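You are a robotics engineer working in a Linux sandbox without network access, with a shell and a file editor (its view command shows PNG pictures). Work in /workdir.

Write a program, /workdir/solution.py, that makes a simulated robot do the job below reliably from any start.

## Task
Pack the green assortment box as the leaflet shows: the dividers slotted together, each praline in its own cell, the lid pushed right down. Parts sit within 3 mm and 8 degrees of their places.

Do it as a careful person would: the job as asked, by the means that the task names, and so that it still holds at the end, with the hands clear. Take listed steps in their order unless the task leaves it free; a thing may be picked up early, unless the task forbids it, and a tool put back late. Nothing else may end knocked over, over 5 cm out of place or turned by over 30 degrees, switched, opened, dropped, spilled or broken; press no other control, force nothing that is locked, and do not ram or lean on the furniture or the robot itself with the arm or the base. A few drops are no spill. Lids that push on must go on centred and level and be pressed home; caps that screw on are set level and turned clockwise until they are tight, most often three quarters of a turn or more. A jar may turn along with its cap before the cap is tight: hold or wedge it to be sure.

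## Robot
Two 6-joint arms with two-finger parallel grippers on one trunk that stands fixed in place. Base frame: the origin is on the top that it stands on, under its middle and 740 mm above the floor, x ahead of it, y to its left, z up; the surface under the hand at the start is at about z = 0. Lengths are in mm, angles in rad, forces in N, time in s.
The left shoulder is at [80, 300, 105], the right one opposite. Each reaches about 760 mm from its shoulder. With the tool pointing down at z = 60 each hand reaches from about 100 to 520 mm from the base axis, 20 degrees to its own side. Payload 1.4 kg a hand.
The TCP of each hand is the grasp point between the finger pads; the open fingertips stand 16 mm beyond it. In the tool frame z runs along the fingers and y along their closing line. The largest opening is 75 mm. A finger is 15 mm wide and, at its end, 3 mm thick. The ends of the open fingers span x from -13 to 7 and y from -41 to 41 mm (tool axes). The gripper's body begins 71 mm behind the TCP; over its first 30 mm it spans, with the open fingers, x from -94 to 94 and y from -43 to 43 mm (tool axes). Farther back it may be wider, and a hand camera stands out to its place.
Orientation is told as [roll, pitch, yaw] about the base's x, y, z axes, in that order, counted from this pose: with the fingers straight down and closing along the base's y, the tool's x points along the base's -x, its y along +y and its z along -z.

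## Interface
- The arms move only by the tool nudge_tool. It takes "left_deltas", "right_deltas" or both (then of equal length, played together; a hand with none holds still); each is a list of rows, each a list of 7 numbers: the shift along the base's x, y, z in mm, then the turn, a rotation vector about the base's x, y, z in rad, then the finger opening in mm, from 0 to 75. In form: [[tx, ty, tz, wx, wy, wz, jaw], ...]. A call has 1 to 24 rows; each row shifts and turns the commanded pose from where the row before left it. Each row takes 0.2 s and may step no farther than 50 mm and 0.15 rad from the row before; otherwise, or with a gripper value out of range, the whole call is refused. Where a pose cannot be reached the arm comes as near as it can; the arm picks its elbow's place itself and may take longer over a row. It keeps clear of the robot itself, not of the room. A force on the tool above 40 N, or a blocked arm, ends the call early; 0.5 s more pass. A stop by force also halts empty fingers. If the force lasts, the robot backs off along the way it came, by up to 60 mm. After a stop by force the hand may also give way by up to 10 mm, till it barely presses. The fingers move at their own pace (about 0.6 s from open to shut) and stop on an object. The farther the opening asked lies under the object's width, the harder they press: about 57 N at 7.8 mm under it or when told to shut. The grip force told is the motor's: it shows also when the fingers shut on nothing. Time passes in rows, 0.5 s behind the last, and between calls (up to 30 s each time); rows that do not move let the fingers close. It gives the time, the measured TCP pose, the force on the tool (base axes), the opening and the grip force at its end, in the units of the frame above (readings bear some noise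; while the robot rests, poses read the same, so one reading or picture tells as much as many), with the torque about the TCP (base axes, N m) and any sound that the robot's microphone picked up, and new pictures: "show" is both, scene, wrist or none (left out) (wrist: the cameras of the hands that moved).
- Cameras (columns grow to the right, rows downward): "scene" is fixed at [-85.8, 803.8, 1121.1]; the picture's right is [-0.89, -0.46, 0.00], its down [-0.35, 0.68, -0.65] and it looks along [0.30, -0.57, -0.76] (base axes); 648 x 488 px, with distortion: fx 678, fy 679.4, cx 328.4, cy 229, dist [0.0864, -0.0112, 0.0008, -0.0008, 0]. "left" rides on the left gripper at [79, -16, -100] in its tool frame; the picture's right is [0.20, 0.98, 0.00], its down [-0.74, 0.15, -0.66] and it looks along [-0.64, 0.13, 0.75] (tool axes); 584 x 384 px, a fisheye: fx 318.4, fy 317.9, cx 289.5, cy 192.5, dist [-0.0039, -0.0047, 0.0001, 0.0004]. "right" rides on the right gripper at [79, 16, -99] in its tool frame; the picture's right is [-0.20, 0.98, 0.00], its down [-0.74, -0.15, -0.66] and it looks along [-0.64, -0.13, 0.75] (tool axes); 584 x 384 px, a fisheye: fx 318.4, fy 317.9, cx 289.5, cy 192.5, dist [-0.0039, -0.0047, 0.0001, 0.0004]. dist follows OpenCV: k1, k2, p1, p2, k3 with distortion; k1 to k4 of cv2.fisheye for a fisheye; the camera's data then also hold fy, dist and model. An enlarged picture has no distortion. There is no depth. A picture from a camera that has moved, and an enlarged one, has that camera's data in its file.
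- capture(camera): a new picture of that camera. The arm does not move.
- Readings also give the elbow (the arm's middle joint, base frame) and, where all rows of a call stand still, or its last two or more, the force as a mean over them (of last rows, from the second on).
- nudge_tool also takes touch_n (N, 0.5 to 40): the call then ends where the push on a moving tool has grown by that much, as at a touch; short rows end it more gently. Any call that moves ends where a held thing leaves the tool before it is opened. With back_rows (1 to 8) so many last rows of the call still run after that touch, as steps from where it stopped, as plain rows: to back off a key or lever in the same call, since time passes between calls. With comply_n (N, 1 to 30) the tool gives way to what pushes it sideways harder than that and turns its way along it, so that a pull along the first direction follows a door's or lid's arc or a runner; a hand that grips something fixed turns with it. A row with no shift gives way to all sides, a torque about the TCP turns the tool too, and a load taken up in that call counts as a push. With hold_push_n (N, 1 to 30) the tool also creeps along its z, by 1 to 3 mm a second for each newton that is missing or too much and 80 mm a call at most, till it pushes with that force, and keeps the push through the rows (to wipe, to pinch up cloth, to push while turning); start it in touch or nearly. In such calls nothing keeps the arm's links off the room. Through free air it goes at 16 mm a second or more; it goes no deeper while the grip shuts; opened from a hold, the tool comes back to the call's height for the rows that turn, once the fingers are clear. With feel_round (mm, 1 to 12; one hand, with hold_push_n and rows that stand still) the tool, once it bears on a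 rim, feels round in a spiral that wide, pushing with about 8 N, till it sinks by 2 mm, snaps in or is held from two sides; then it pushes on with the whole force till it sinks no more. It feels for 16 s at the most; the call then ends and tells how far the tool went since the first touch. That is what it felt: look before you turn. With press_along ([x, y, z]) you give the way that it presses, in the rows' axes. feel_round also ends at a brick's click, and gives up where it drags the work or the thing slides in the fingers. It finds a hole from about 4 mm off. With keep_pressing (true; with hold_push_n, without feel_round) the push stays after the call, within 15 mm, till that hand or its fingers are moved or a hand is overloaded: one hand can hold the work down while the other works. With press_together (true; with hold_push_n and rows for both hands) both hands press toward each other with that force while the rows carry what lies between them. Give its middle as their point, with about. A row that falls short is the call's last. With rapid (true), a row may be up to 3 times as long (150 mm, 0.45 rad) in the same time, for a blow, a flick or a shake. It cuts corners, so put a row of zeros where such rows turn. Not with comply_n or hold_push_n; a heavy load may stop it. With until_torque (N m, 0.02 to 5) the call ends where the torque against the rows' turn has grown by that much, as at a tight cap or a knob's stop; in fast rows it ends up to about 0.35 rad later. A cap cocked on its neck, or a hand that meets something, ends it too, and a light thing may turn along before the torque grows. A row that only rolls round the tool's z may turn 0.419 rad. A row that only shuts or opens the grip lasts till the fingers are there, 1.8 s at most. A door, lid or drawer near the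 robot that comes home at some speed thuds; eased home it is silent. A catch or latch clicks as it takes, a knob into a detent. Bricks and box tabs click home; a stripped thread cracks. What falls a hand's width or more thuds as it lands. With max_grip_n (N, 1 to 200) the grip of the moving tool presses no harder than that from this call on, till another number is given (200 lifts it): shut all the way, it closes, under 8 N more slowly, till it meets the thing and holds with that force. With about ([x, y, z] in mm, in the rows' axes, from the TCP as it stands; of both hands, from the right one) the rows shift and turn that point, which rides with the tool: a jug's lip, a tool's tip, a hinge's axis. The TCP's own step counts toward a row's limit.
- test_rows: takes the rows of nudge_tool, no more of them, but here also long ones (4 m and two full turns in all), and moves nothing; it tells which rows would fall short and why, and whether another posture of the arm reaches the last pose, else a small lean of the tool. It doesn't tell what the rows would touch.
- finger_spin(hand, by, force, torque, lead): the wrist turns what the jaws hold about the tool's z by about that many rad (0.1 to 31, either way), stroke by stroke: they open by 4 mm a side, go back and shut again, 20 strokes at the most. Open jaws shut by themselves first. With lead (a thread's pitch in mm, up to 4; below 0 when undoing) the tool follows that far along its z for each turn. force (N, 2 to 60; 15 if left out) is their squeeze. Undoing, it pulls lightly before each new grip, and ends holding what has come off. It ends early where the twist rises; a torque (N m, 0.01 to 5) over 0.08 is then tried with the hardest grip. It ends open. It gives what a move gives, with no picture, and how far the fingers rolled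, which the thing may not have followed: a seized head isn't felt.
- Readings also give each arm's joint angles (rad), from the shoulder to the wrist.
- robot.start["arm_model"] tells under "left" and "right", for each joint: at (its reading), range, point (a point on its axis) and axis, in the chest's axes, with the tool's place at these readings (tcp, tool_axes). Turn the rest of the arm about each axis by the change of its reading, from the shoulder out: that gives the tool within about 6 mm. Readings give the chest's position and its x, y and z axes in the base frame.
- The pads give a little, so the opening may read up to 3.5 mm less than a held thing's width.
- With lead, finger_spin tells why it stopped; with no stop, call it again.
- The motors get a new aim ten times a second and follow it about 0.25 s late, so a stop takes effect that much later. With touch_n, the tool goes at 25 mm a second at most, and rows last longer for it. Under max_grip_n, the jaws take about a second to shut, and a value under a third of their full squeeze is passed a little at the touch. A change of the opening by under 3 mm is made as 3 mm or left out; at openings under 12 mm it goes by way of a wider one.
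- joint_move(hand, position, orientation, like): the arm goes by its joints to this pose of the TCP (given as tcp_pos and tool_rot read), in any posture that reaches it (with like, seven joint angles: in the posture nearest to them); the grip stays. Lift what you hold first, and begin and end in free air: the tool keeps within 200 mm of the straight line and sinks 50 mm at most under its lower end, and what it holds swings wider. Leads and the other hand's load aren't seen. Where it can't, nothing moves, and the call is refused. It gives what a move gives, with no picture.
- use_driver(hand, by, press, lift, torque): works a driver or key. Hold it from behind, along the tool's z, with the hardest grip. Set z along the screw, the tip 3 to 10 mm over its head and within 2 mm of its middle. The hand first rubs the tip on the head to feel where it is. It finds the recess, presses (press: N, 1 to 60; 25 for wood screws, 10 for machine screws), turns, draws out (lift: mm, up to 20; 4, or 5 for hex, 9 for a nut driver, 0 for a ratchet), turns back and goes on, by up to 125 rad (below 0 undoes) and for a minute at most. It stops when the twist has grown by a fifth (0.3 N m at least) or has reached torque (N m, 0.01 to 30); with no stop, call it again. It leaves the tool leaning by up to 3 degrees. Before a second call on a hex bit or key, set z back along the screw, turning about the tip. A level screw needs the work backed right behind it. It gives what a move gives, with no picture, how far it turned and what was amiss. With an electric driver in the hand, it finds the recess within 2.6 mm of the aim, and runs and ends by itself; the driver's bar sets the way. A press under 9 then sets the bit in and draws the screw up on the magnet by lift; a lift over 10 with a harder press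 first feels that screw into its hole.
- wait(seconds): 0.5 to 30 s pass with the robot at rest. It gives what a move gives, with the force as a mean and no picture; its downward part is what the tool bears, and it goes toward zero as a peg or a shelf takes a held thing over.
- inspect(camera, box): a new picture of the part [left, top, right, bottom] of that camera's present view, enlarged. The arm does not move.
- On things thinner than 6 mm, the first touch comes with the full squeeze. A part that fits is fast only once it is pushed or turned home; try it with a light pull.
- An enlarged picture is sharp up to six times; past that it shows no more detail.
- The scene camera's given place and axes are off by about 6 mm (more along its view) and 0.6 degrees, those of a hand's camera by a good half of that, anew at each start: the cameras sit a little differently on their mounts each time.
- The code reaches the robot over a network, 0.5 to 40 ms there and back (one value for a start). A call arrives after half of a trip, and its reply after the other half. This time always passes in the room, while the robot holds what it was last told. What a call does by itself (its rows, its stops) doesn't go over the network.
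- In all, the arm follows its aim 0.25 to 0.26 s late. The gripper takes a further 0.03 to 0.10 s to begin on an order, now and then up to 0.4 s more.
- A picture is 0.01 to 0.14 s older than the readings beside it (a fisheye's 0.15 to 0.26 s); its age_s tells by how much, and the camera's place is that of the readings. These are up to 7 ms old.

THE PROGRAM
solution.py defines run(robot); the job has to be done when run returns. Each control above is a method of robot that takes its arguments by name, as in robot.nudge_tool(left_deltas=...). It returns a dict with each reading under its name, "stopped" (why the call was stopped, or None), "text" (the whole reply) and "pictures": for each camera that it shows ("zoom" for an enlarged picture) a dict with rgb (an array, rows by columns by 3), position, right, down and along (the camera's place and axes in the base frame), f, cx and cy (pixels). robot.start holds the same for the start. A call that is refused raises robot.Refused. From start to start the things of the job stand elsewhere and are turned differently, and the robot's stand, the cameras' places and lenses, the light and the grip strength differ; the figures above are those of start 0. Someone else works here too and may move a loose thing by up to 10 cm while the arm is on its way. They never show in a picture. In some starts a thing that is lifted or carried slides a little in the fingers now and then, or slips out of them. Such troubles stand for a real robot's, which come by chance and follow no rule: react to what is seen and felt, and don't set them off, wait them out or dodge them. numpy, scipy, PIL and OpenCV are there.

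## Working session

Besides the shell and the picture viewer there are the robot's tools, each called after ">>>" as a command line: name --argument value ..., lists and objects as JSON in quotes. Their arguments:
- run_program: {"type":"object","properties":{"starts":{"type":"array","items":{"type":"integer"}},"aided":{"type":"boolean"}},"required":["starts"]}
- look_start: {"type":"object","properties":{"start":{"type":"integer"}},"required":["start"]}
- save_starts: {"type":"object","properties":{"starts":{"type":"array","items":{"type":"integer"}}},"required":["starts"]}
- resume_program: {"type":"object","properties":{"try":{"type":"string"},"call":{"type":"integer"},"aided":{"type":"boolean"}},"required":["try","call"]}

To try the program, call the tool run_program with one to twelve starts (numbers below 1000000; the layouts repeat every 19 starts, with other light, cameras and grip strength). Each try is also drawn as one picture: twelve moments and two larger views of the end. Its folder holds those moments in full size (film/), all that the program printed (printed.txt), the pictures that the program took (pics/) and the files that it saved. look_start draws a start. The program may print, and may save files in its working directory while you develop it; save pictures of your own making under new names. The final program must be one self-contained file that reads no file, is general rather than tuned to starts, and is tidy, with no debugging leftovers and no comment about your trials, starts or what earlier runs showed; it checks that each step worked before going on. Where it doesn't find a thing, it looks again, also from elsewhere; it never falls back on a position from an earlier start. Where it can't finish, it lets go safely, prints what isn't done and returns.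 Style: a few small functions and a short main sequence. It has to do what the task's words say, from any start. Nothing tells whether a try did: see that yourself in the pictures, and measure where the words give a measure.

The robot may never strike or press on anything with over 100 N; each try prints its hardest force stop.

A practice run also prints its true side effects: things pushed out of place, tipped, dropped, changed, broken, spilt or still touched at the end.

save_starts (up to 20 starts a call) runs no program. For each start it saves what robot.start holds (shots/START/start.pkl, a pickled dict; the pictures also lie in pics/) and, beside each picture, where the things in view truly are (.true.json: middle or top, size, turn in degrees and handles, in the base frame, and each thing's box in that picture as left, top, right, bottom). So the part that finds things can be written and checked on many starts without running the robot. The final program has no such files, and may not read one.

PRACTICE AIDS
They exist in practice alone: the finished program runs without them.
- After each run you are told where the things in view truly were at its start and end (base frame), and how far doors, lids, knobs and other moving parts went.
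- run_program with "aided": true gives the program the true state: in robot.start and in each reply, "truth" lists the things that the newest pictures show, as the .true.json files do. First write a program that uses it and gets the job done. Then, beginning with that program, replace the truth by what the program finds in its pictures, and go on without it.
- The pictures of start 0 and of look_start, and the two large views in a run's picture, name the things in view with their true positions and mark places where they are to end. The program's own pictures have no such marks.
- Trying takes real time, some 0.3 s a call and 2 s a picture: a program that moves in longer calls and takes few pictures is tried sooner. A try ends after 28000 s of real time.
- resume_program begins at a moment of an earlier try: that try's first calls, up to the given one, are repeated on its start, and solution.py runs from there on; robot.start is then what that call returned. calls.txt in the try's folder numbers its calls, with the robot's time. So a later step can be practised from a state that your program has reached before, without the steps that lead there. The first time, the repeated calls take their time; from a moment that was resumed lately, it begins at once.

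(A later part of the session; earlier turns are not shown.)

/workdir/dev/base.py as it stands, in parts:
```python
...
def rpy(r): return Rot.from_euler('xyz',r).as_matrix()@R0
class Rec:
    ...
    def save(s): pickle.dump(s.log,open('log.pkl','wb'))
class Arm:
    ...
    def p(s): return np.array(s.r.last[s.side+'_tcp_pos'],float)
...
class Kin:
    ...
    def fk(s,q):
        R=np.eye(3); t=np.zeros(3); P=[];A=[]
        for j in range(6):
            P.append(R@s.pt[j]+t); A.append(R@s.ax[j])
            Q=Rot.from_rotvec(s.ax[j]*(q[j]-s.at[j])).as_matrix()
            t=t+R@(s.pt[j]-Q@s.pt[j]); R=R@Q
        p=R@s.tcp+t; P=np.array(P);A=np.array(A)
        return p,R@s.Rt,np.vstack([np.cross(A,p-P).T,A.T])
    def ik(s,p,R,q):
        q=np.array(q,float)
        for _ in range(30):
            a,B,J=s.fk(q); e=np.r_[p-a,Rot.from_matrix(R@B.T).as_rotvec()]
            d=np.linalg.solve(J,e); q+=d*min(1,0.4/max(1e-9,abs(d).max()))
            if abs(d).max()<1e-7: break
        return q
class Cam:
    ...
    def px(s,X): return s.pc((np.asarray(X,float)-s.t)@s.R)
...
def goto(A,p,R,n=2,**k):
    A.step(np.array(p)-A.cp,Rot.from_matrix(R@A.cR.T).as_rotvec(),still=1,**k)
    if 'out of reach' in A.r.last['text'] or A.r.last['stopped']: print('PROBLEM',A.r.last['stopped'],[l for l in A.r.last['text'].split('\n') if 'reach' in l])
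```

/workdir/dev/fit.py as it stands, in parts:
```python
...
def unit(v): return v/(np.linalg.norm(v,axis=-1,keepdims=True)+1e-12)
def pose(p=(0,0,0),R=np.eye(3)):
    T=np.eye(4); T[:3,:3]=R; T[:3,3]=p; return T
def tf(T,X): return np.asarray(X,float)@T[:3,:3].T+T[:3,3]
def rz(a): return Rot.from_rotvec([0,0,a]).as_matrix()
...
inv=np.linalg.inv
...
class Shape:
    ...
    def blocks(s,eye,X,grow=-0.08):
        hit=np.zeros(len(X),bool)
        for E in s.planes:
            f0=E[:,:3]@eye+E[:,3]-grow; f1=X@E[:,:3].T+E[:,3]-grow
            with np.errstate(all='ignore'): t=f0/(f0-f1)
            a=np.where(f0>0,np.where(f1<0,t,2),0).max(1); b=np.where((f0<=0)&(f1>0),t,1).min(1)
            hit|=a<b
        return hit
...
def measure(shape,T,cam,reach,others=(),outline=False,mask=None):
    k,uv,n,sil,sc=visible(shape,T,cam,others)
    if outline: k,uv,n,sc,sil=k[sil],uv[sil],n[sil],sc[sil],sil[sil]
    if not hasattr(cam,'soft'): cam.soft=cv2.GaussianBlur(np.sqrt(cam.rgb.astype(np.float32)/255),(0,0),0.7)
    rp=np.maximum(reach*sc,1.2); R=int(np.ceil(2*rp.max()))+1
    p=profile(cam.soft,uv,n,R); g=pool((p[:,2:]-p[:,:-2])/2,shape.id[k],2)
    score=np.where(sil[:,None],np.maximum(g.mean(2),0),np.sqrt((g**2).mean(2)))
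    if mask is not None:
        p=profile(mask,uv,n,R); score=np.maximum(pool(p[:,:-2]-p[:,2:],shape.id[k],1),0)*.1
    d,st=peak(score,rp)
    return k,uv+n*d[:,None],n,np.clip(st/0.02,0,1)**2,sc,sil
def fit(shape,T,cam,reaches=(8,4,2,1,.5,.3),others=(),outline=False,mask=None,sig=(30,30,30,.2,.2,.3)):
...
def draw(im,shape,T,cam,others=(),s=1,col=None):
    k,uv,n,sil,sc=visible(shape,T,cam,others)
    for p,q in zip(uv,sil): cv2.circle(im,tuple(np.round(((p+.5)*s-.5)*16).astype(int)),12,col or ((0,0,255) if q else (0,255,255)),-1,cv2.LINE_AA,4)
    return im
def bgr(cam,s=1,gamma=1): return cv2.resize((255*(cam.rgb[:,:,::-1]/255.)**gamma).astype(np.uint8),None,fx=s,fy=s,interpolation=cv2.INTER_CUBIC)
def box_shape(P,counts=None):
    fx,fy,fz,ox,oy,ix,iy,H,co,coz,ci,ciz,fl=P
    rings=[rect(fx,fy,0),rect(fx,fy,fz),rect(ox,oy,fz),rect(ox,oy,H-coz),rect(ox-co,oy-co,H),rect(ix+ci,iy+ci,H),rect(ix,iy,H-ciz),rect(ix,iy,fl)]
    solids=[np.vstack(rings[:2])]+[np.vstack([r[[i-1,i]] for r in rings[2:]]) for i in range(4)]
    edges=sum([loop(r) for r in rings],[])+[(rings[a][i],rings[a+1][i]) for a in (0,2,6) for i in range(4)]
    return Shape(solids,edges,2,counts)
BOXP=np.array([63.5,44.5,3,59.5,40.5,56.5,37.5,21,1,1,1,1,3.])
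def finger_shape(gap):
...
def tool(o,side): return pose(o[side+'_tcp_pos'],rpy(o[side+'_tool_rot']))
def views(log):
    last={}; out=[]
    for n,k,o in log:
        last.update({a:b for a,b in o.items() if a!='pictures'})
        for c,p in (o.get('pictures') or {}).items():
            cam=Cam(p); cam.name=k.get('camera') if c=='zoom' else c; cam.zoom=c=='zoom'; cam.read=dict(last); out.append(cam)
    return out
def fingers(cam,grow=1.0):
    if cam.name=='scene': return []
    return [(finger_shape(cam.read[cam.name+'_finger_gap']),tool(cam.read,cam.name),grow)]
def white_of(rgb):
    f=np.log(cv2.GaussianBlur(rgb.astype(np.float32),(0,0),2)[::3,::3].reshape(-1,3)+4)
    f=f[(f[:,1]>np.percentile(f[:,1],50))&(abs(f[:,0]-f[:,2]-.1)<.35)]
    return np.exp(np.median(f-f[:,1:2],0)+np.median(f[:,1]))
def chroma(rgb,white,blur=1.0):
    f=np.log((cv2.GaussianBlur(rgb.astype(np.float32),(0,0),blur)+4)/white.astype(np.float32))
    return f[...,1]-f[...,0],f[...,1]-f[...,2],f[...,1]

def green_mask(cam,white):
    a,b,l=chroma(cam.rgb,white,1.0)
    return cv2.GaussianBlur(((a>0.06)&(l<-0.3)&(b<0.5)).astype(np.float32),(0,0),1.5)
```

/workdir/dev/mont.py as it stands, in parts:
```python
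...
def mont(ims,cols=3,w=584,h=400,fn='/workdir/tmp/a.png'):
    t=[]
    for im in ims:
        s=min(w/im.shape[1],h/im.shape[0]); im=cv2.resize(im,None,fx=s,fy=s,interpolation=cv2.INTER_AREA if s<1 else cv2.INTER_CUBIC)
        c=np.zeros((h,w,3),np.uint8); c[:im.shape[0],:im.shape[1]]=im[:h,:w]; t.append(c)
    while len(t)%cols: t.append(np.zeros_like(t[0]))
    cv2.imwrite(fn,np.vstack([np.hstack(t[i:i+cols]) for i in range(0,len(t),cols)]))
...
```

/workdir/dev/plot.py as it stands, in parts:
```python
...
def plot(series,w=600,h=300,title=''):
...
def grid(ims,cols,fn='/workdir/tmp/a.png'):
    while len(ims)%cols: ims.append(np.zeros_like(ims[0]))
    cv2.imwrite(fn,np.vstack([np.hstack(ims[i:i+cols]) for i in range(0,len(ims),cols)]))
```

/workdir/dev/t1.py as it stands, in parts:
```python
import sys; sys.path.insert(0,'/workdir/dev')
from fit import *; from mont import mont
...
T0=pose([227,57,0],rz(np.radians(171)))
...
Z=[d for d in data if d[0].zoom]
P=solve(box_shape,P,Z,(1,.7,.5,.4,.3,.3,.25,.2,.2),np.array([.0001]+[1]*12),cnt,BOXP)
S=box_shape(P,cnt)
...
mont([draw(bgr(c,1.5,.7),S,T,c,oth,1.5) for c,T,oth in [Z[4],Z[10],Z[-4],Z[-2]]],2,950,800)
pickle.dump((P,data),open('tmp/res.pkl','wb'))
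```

View /workdir/tmp/a.png

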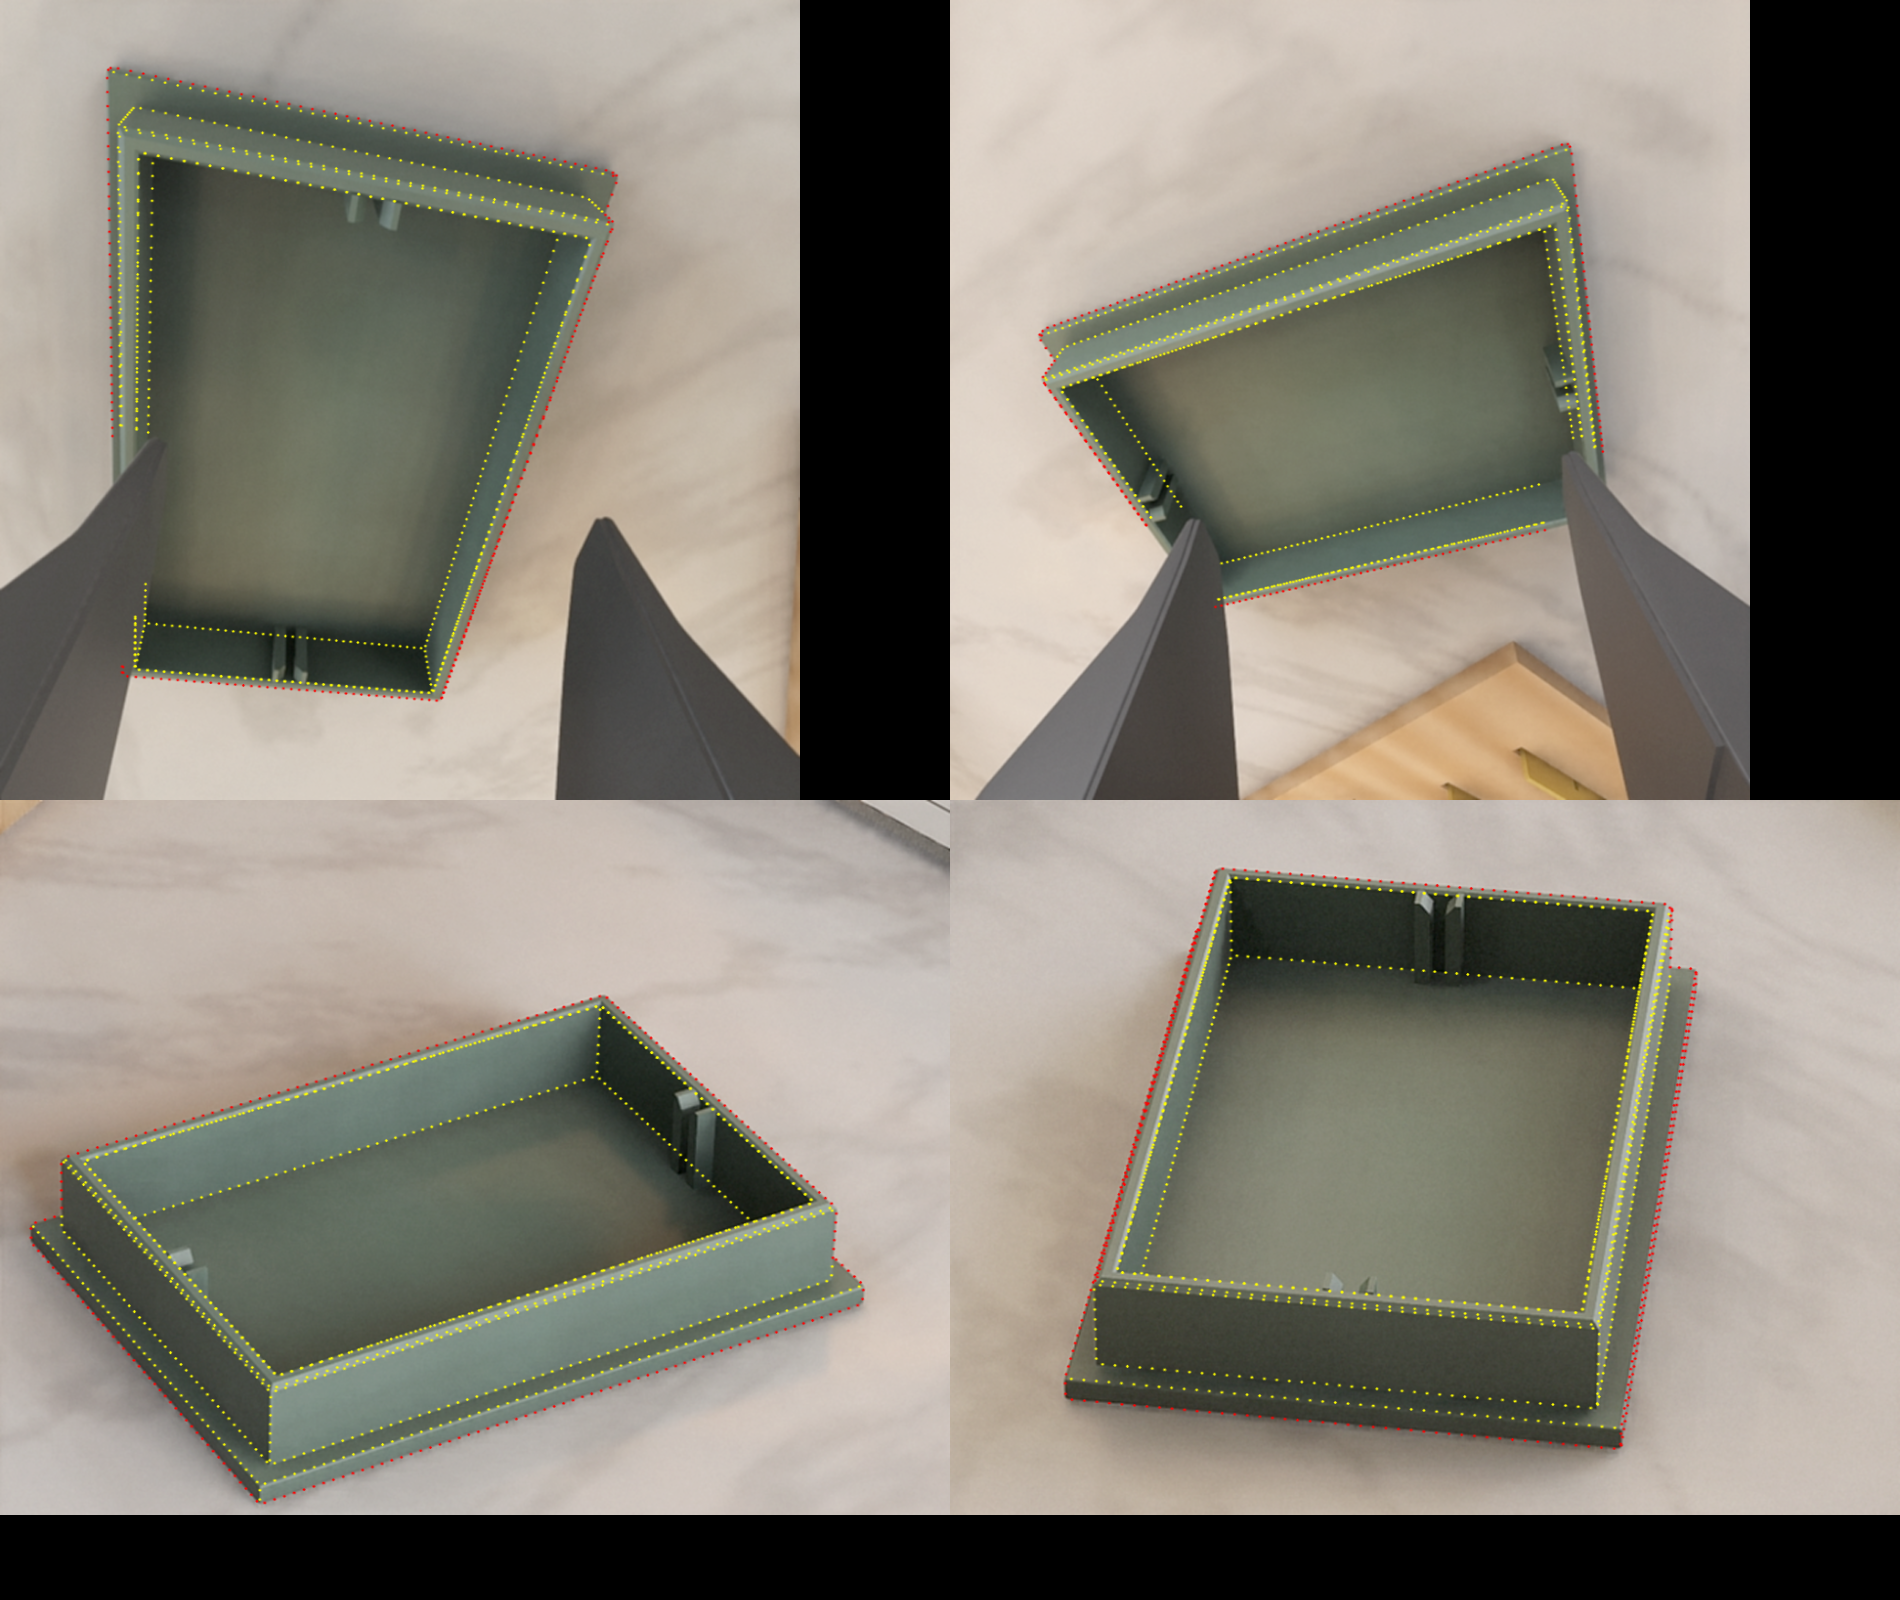

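```bash
cd /workdir; sed -i 's/cv2.GaussianBlur(np.sqrt(cam.rgb.astype(np.float32)\/255),(0,0),0.7)/cv2.GaussianBlur(cam.rgb.astype(np.float32)\/255,(0,0),0.5)/' dev/fit.py
cat > dev/t3.py <<'EOF'
import sys; sys.path.insert(0,'/workdir/dev')
from fit import *; from mont import mont
from scipy.optimize import least_squares
P,data=pickle.load(open('tmp/res.pkl','rb'))
Z=[d for d in data if d[0].zoom]
# rectified strips across the walls, on the plane z=21
ims=[]
for c,T,oth in [Z[-4],Z[-3],Z[-1],Z[4],Z[8]]:
    row=[]
    for ax,sg in ((1,1),(1,-1),(0,1),(0,-1)):
        e=np.arange(-4,4,.025)+(40.2 if ax else 59.3)-1.5; t=np.arange(12,26,.2)
        X=np.zeros((len(t),len(e),3)); X[...,ax]=sg*e; X[...,1-ax]=t[:,None]; X[...,2]=21
        uv=c.px(tf(T,X)).astype(np.float32); im=cv2.remap(c.rgb[:,:,::-1].copy(),uv[...,0],uv[...,1],cv2.INTER_CUBIC)
        pr=im.mean((0,2)); im=(255*(im/255.)**.7).astype(np.uint8); im=np.vstack([im,np.full((110,len(e),3),255,np.uint8)])
        for x in range(0,321,40): cv2.line(im,(x+20,70),(x+20,180),(200,200,200))
        cv2.polylines(im,[np.c_[np.arange(len(e)),178-np.clip(pr*.7,0,108)].astype(np.int32)],False,(0,0,200))
        eye=tf(inv(T),c.t); d=eye-X[35,160]; cv2.putText(im,'tan %.2f'%(sg*d[ax]/d[2]),(0,90),0,.5,(0,0,0))
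        row.append(im)
    ims.append(np.hstack(row))
cv2.imwrite('tmp/a.png',np.vstack(ims))
EOF
python3 dev/t3.py
cat dev/base.py > solution.py; cat >> solution.py <<'EOF'
def run(robot):
    r=Rec(robot); T={t['name']:t for t in robot.start['truth']}; b=T['assortment box']; c=np.array(b['centre'])
    for side,yaw in (('left',-0.8),('right',0.8)):
        A=Arm(r,side); K=Kin(robot.start,side); p0=A.p.copy()
        R=rpy([0,0,yaw]); goto(A,[c[0]-10,c[1],110],R); goto(A,[c[0]-10,c[1],80],R)
        q0=K.ik(A.cp,A.cR,K.at)
        cam=Cam(r.capture(camera=side)['pictures'][side])
        for j in range(6):
            amp=[.035,.055,.05,.06,.06,.06][j]
            for f in [.5,1,.6,.3,0,-.3,-.6,-1,-.6,-.3,0,.3,.6,0]:
                q=q0.copy(); q[j]+=f*amp; p,R,_=K.fk(q); goto(A,p,R)
                r.inspect(camera=side,box=[150,0,430,230])
        goto(A,[c[0]-10,c[1],110],R); goto(A,p0,rpy([0,0,0]))
    r.save()
EOF
```

```text
(no output)
```

View /workdir/tmp/a.png

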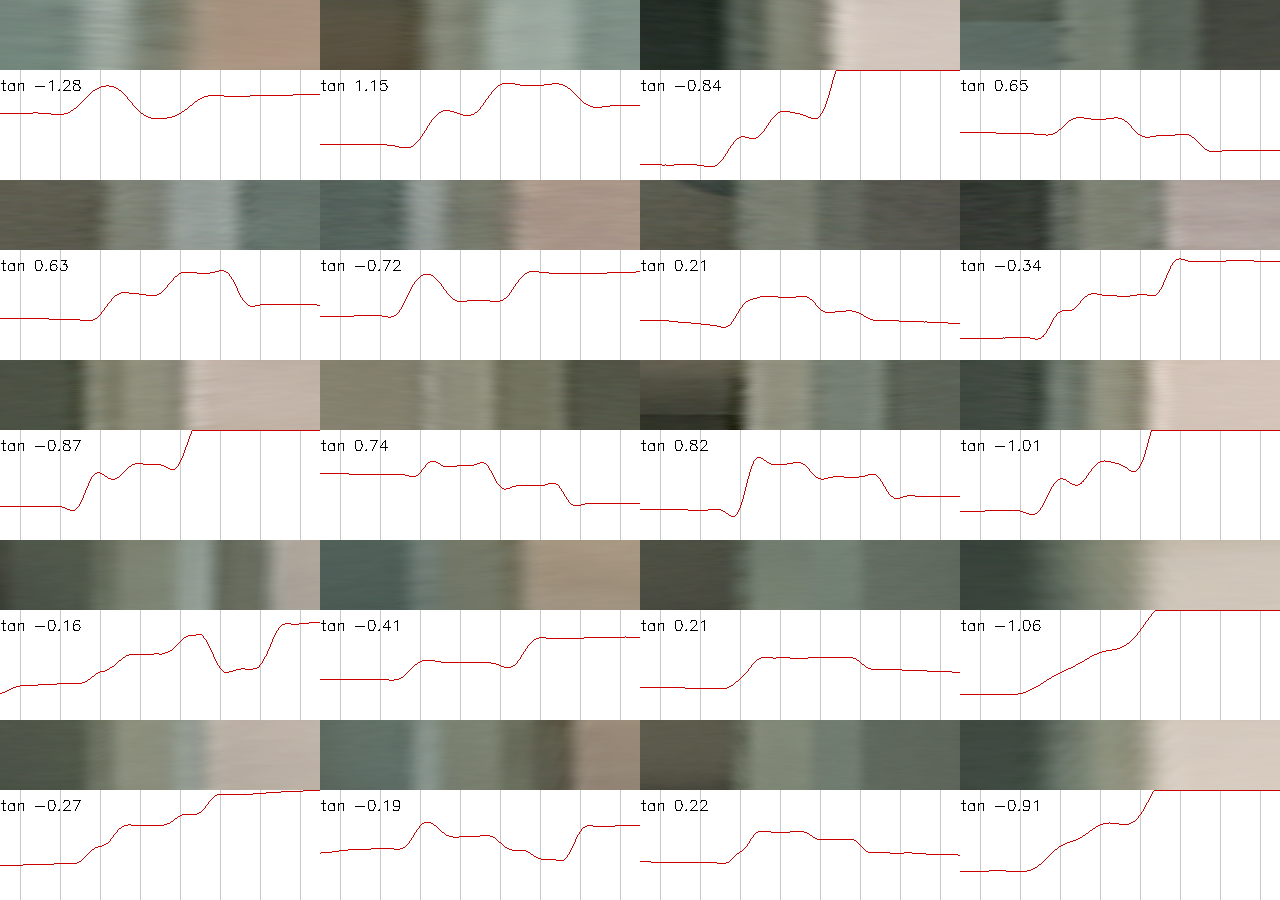

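>>> run_program --starts '[11]' --aided true

```text
start 11: the program ran to its end; ended at 181 s after 346 calls; force stops 0; side effects: none; picture: runs/011_start11/film.png
truly, at the start (base frame, mm): assortment box middle [239.0, -3.0, 11.0], turned -72.0 degrees; long divider middle [311.0, 245.0, 14.0], turned -90.0 degrees; short divider middle [231.0, 245.0, 14.0], turned -90.0 degrees; short divider middle [271.0, 245.0, 14.0], turned -90.0 degrees; dark praline middle [331.0, -230.0, 16.0], turned -68.0 degrees; white praline middle [271.0, -164.0, 16.0], turned -136.0 degrees; raspberry praline middle [325.0, -289.0, 16.0], turned -51.0 degrees; pistachio praline middle [259.0, -283.0, 16.0], turned -102.0 degrees; orange praline middle [336.0, -170.0, 16.0], turned -85.0 degrees; violet praline middle [265.0, -223.0, 16.0], turned -119.0 degrees; assortment box lid middle [385.0, 166.0, 33.0], turned -95.0 degrees; divider rack middle [306.0, 245.0, 5.0], turned -90.0 degrees; praline tray middle [298.0, -226.0, 4.0], turned -96.0 degrees; leaflet middle [555.0, 34.0, 133.0], turned -89.0 degrees
truly, at the end (base frame, mm): assortment box middle [239.0, -3.0, 11.0], turned -72.0 degrees; long divider middle [311.0, 245.0, 14.0], turned -90.0 degrees; short divider middle [231.0, 245.0, 14.0], turned -90.0 degrees; short divider middle [271.0, 245.0, 14.0], turned -90.0 degrees; dark praline middle [331.0, -230.0, 16.0], turned -68.0 degrees; white praline middle [271.0, -164.0, 16.0], turned -136.0 degrees; raspberry praline middle [325.0, -289.0, 16.0], turned -51.0 degrees; pistachio praline middle [259.0, -283.0, 16.0], turned -102.0 degrees; orange praline middle [336.0, -170.0, 16.0], turned -85.0 degrees; violet praline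 middle [265.0, -223.0, 16.0], turned -119.0 degrees; assortment box lid middle [385.0, 166.0, 33.0], turned -95.0 degrees; divider rack middle [306.0, 245.0, 5.0], turned -90.0 degrees; praline tray middle [298.0, -226.0, 4.0], turned -96.0 degrees; leaflet middle [555.0, 34.0, 133.0], turned -89.0 degrees
```

```bash
cd /workdir; python3 - <<'EOF'
s=open('dev/fit.py').read()
s=s.replace("BOXP=np.array([63.5,44.5,3,59.5,40.5,56.5,37.5,21,1,1,1,1,3.])","BOXP=np.array([63.5,44.4,4,59.35,40.2,56.35,37.2,21,1,1,.6,.6,4.])")
open('dev/fit.py','w').write(s)
s=open('dev/t1.py').read()
s=s.replace("np.array([.0001]+[1]*12)","np.array([.0001]+[1]*7+[.0001]*4+[1])").replace("(1,.7,.5,.4,.3,.3,.25,.2,.2)","(.5,.4,.3,.3,.25,.2,.2,.15,.15)")
open('dev/t1.py','w').write(s)
EOF
python3 dev/t1.py | head -21
cat > dev/t4.py <<'EOF'
import sys; sys.path.insert(0,'/workdir/dev')
from fit import *; from plot import *
log=pickle.load(open('runs/011_start11/log.pkl','rb')); V=views(log)
W={c.name:white_of(c.rgb) for c in V[:3]}
S=box_shape(BOXP); T0=pose([239,-3,0],rz(np.radians(-72)))
D={}
for side in ('left','right'):
    K=Kin(log[0][2],side); out=[]
    for c in V[3:]:
        if c.name!=side or not c.zoom: continue
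        T,q=fit(S,T0,c,(14,10,6,4,2,1,.5,.3,.2),fingers(c,2),mask=green_mask(c,W[side]))
        Tt=tool(c.read,side); Tr=T0@inv(T)@Tt
        qm=K.ik(Tt[:3,3],Tt[:3,:3],K.at); qt=K.ik(Tr[:3,3],Tr[:3,:3],qm)
        out.append([qm,qt-qm,np.r_[Tr[:3,3]-Tt[:3,3],0,0,q]])
    D[side]=np.array(out); print(side,D[side][:,2].mean(0),D[side][:,2].std(0),D[side][:,1].mean(0)*1e3)
ims=[]
for j in range(6): ims.append(plot([((D[s][14*j:14*j+14,0,j]-D[s][14*j:14*j+14,0,j].mean())*1e3,D[s][14*j:14*j+14,1,j]*1e3-D[s][:,1,j].mean()*1e3) for s in D],title=f'j{j+1} true-read vs read'))
for j in range(6): ims.append(plot([D[s][:,1,j]*1e3-D[s][:,1,j].mean()*1e3 for s in D],title=f'j{j+1} true-read over time'))
grid(ims,3)
EOF
python3 dev/t4.py
```

```text
0.5 [63.5  44.41  4.21 59.18 40.17 56.13 37.03 21.21  1.    1.    0.6   0.6   4.29] 0.06665498686088148
0.4 [63.5  44.41  4.2  59.16 40.17 56.11 37.01 21.2   1.    1.    0.6   0.6   4.28] 0.05628103708453576
0.3 [63.5  44.42  4.19 59.16 40.17 56.12 37.02 21.19  1.    1.    0.6   0.6   4.27] 0.05077171011216723
0.3 [63.5  44.43  4.19 59.16 40.17 56.12 37.02 21.18  1.    1.    0.6   0.6   4.26] 0.04971358455032997
0.25 [63.5  44.44  4.18 59.15 40.16 56.12 37.02 21.17  1.    1.    0.6   0.6   4.25] 0.04737590611500003
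0.2 [63.5  44.45  4.17 59.15 40.16 56.13 37.03 21.16  1.    1.    0.6   0.6   4.24] 0.04461124189354042
0.2 [63.5  44.45  4.16 59.15 40.16 56.13 37.03 21.16  1.    1.    0.6   0.6   4.23] 0.04376098339414283
0.15 [63.5  44.46  4.15 59.15 40.15 56.13 37.03 21.15  1.    1.    0.6   0.6   4.22] 0.042088241960236875
0.15 [63.5  44.46  4.15 59.15 40.15 56.13 37.03 21.15  1.    1.    0.6   0.6   4.21] 0.04160029720360793
left False [ -7.58 -13.54  -0.46] [-1.88  0.43 -2.23] 0.5
left True [ -7.43 -13.75   0.04] [-2.35  1.22 -2.16] 0.65
left False [-5.66 -9.08 -0.88] [-1.14  1.34 -0.39] 0.46
left True [-5.18 -9.17 -0.36] [-2.18  1.18 -0.44] 0.6
left False [-6.2  -7.42  2.34] [-1.65  1.24 -1.99] 0.49
left True [-5.25 -8.4   1.88] [-2.31  0.87 -1.53] 0.63
left False [-9.34 -6.48 -1.91] [-1.4   0.31 -0.73] 0.41
left True [-8.88 -6.49  1.39] [-1.99  1.45 -0.94] 0.7
left False [-5.64 -7.34  1.26] [-3.02  1.22 -0.28] 0.62
left True [-5.68 -6.71  1.7 ] [-3.18  0.78 -0.52] 0.69
left False [-10.76  -2.42   2.27] [-1.68  2.53 -1.17] 0.52
left True [-9.55 -2.99  2.36] [-2.34  1.39 -1.22] 0.75
left [ 2.96 17.73  2.29  0.    0.    0.42] [2.07 4.73 1.22 0.   0.   0.11] [-57.03 -70.44  91.86 -36.33 -52.15 -35.06]
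right [  4.39   3.09 -10.61   0.     0.     0.69] [0.68 0.63 0.41 0.   0.   0.02] [ 13.12  32.52  -5.04 -21.41  25.43 -56.48]
```

View /workdir/tmp/a.png

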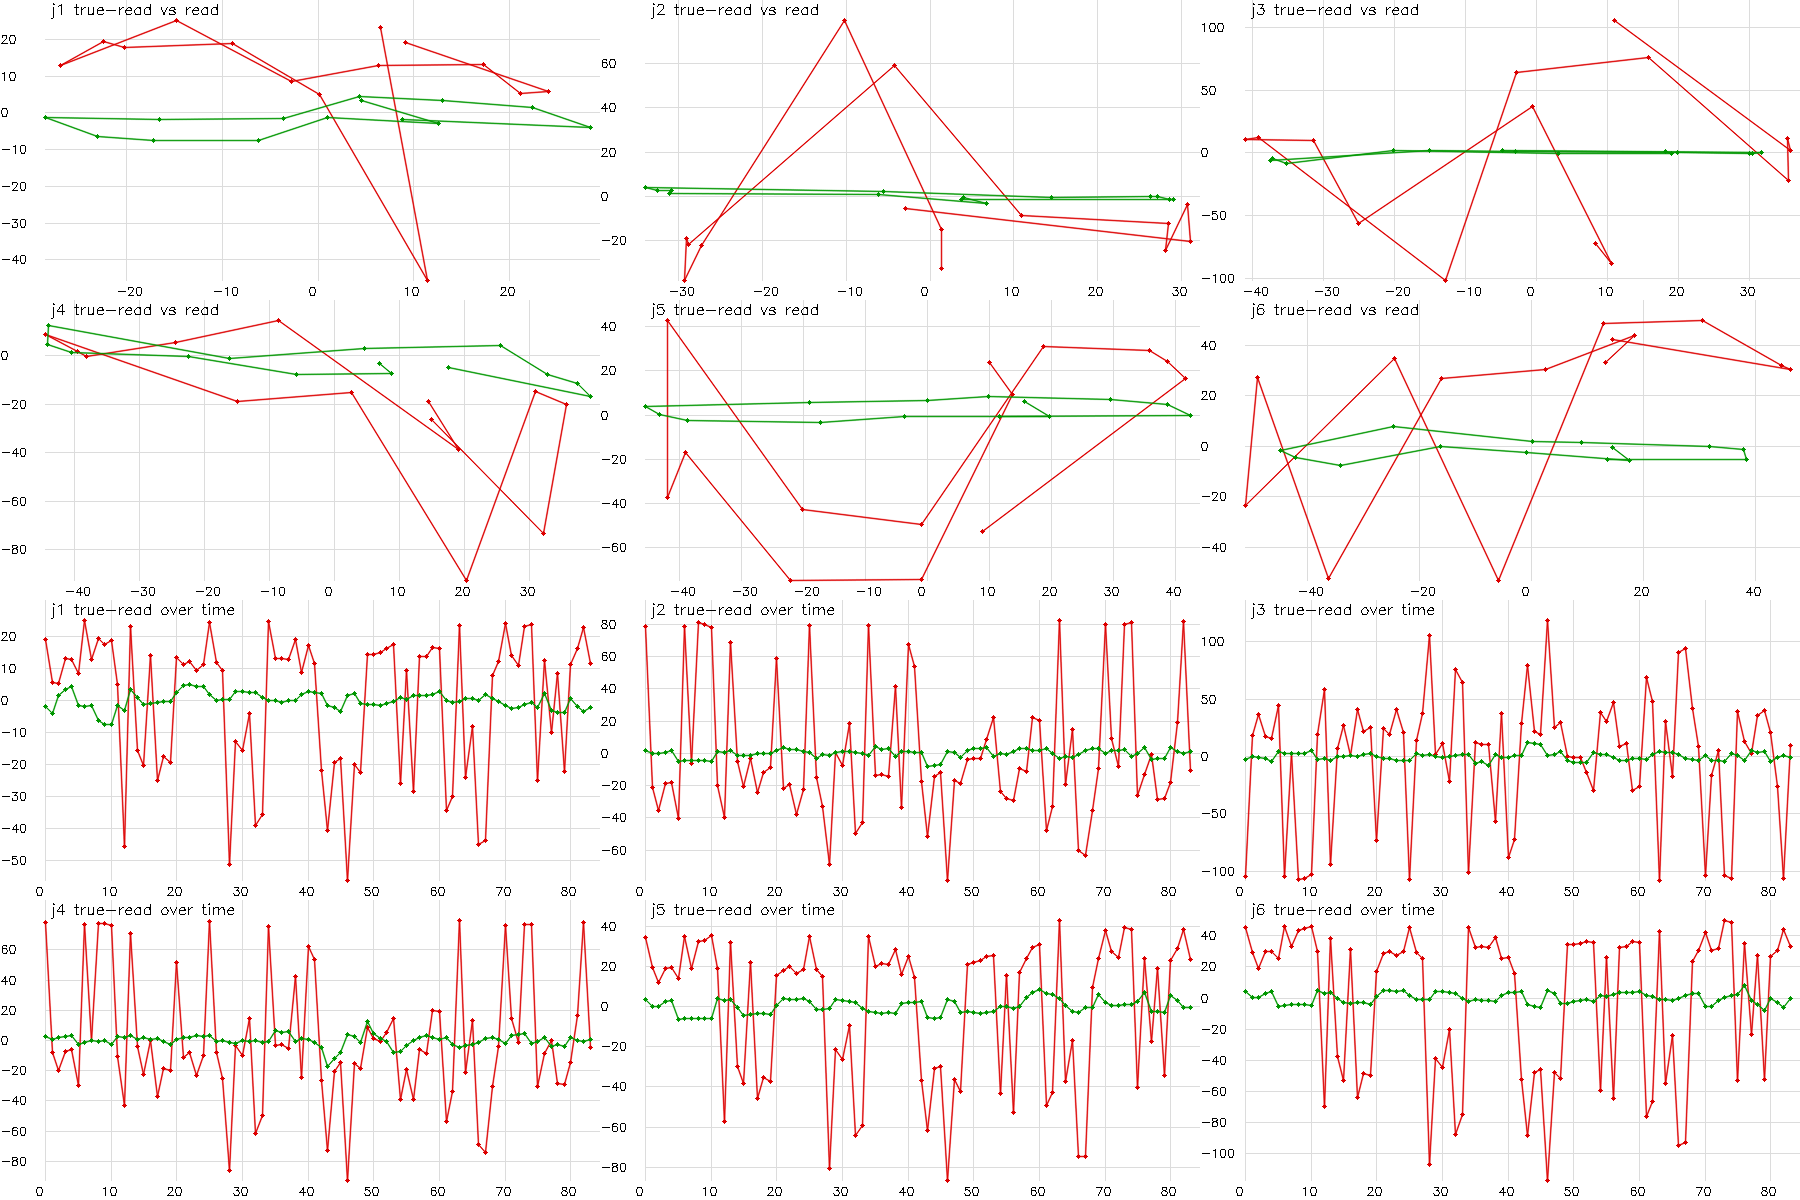

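```bash
cd /workdir; cat >> dev/fit.py <<'EOF'
def sample(img,uv):
    m=uv.reshape(-1,uv.shape[-2],2).astype(np.float32)
    return cv2.remap(img,m[...,0],m[...,1],cv2.INTER_LINEAR,borderValue=0).reshape(uv.shape[:-1])
def hidden_map(cam,others):
    h,w=cam.rgb.shape[:2]; m=np.zeros((h,w),np.uint8)
    for o,To,grow in others:
        for v in o.solids:
            f=np.linspace(0,1,7)[:,None,None,None]; X=(v[None,:,None]*f+v[None,None]*(1-f)).reshape(-1,3)
            cv2.fillConvexPoly(m,cv2.convexHull(np.clip(cam.px(tf(To,X)),-5000,5000).astype(np.int32)),1)
    return m
def search(shape,T,cam,mask,radius,yaws=(0,),others=(),step=3.):
    free=(1-hidden_map(cam,others)).astype(np.float32)
    g=np.arange(-radius,radius+.1,step); sh=np.stack(np.meshgrid(g,g,[0]),-1).reshape(-1,1,3)
    best=(-9,T)
    for yaw in yaws:
        Ty=T@pose(R=rz(yaw)); eye=tf(inv(Ty),cam.t); P=shape.pts; m=unit(np.cross(shape.tan,P-eye))
        sd=[shape.blocks(eye,eye+(P+sg*0.35*m-eye)*3) for sg in (1,-1)]; side=sd[1].astype(int)-sd[0]
        k=np.flatnonzero(side); k=k[::max(1,len(k)//60)]; m=(m*side[:,None])[k]*step
        a,b=cam.px(tf(Ty,P[k]-m)+sh),cam.px(tf(Ty,P[k]+m)+sh)
        sc=((sample(mask,a)-sample(mask,b))*sample(free,a)*sample(free,b)).mean(1); j=sc.argmax()
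        if sc[j]>best[0]: best=(sc[j],pose(sh[j,0])@Ty)
    return best[1],best[0]
EOF
python3 - <<'EOF'
s=open('dev/t4.py').read()
s=s.replace("T,q=fit(S,T0,c,(14,10,6,4,2,1,.5,.3,.2),fingers(c,2),mask=green_mask(c,W[side]))","m=green_mask(c,W[side]); T,_=search(S,T0,c,m,36,(-.1,0,.1),fingers(c,2)); T,q=fit(S,T,c,(5,3,2,1,.5,.3,.2),fingers(c,2),mask=m)\n        if len(out) in(0,20,45): dbg+=[draw(bgr(c),S,T,c,fingers(c,2))]")
s=s.replace("D={}","D={};dbg=[]").replace("grid(ims,3)","grid(ims[:6]+[cv2.resize(d,(600,600))[:300] for d in dbg[:3]]+[cv2.resize(d,(600,600))[300:] for d in dbg[:3]],3)")
s=s.replace("BOXP);","BOXP);")
open('dev/t4.py','w').write(s)
s=open('dev/fit.py').read()
s=s.replace("BOXP=np.array([63.5,44.4,4,59.35,40.2,56.35,37.2,21,1,1,.6,.6,4.])","BOXP=np.array([63.5,44.46,4.15,59.15,40.15,56.13,37.03,21.15,1,1,.6,.6,4.2])")
open('dev/fit.py','w').write(s)
EOF
time python3 dev/t4.py
```

```text
left [ 3.29 15.35  2.14  0.    0.    0.48] [1.53 5.39 1.08 0.   0.   0.14] [-50.97 -46.85  61.05 -13.78 -43.54 -24.86]
right [  4.56   2.95 -10.57   0.     0.     0.7 ] [0.67 0.58 0.38 0.   0.   0.02] [ 11.77  32.37  -4.93 -21.37  23.5  -58.28]
real	0m17.986s
user	0m17.435s
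sys	0m0.748s
```

View /workdir/tmp/a.png

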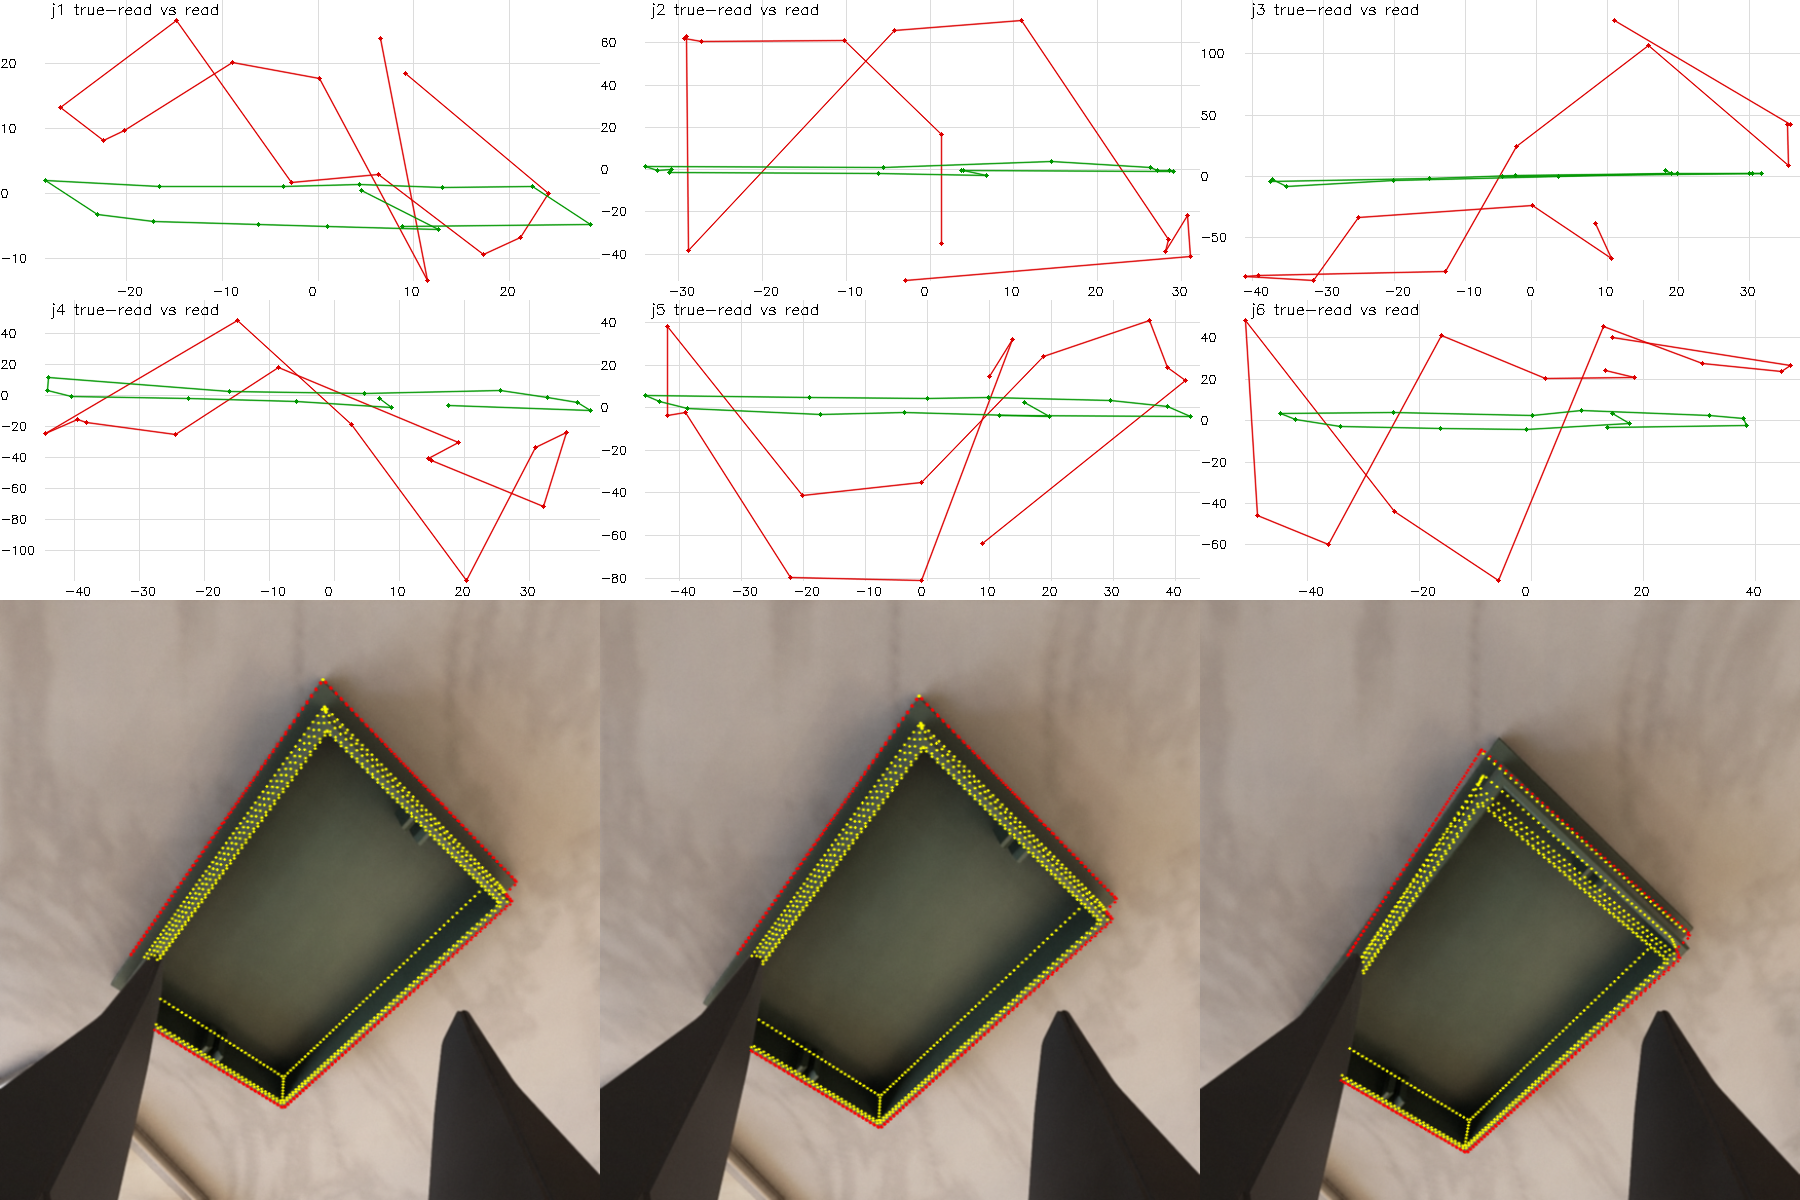

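```bash
cd /workdir; cat > dev/t5.py <<'EOF'
import sys; sys.path.insert(0,'/workdir/dev')
from fit import *; from mont import mont
ims=[]
for run,idx in (('011_start11',[50,120]),('010_start14',[12]),('005_start0',[10])):
    log=pickle.load(open(f'runs/{run}/log.pkl','rb')); V=views(log)
    W={c.name:white_of(c.rgb) for c in V[:3]}
    for i in idx:
        c=V[i]; a,b,l=chroma(c.rgb,W[c.name]); print(W[c.name],white_of(c.rgb))
        cm=lambda x:cv2.applyColorMap(np.clip(x,0,255).astype(np.uint8),cv2.COLORMAP_TURBO)
        ims+=[bgr(c),cm(a*400+128),cm(l*128+255),cm(green_mask(c,W[c.name])*255)]
mont(ims,4,400,400)
EOF
python3 dev/t5.py
```

```text
[197.34 178.58 161.08] [176.7  162.78 152.07]
[201.01 191.62 183.42] [162.84 151.38 141.5 ]
[197.29 182.16 163.64] [205.32 191.58 175.2 ]
[185.57 163.74 146.61] [176.88 158.2  144.31]
```

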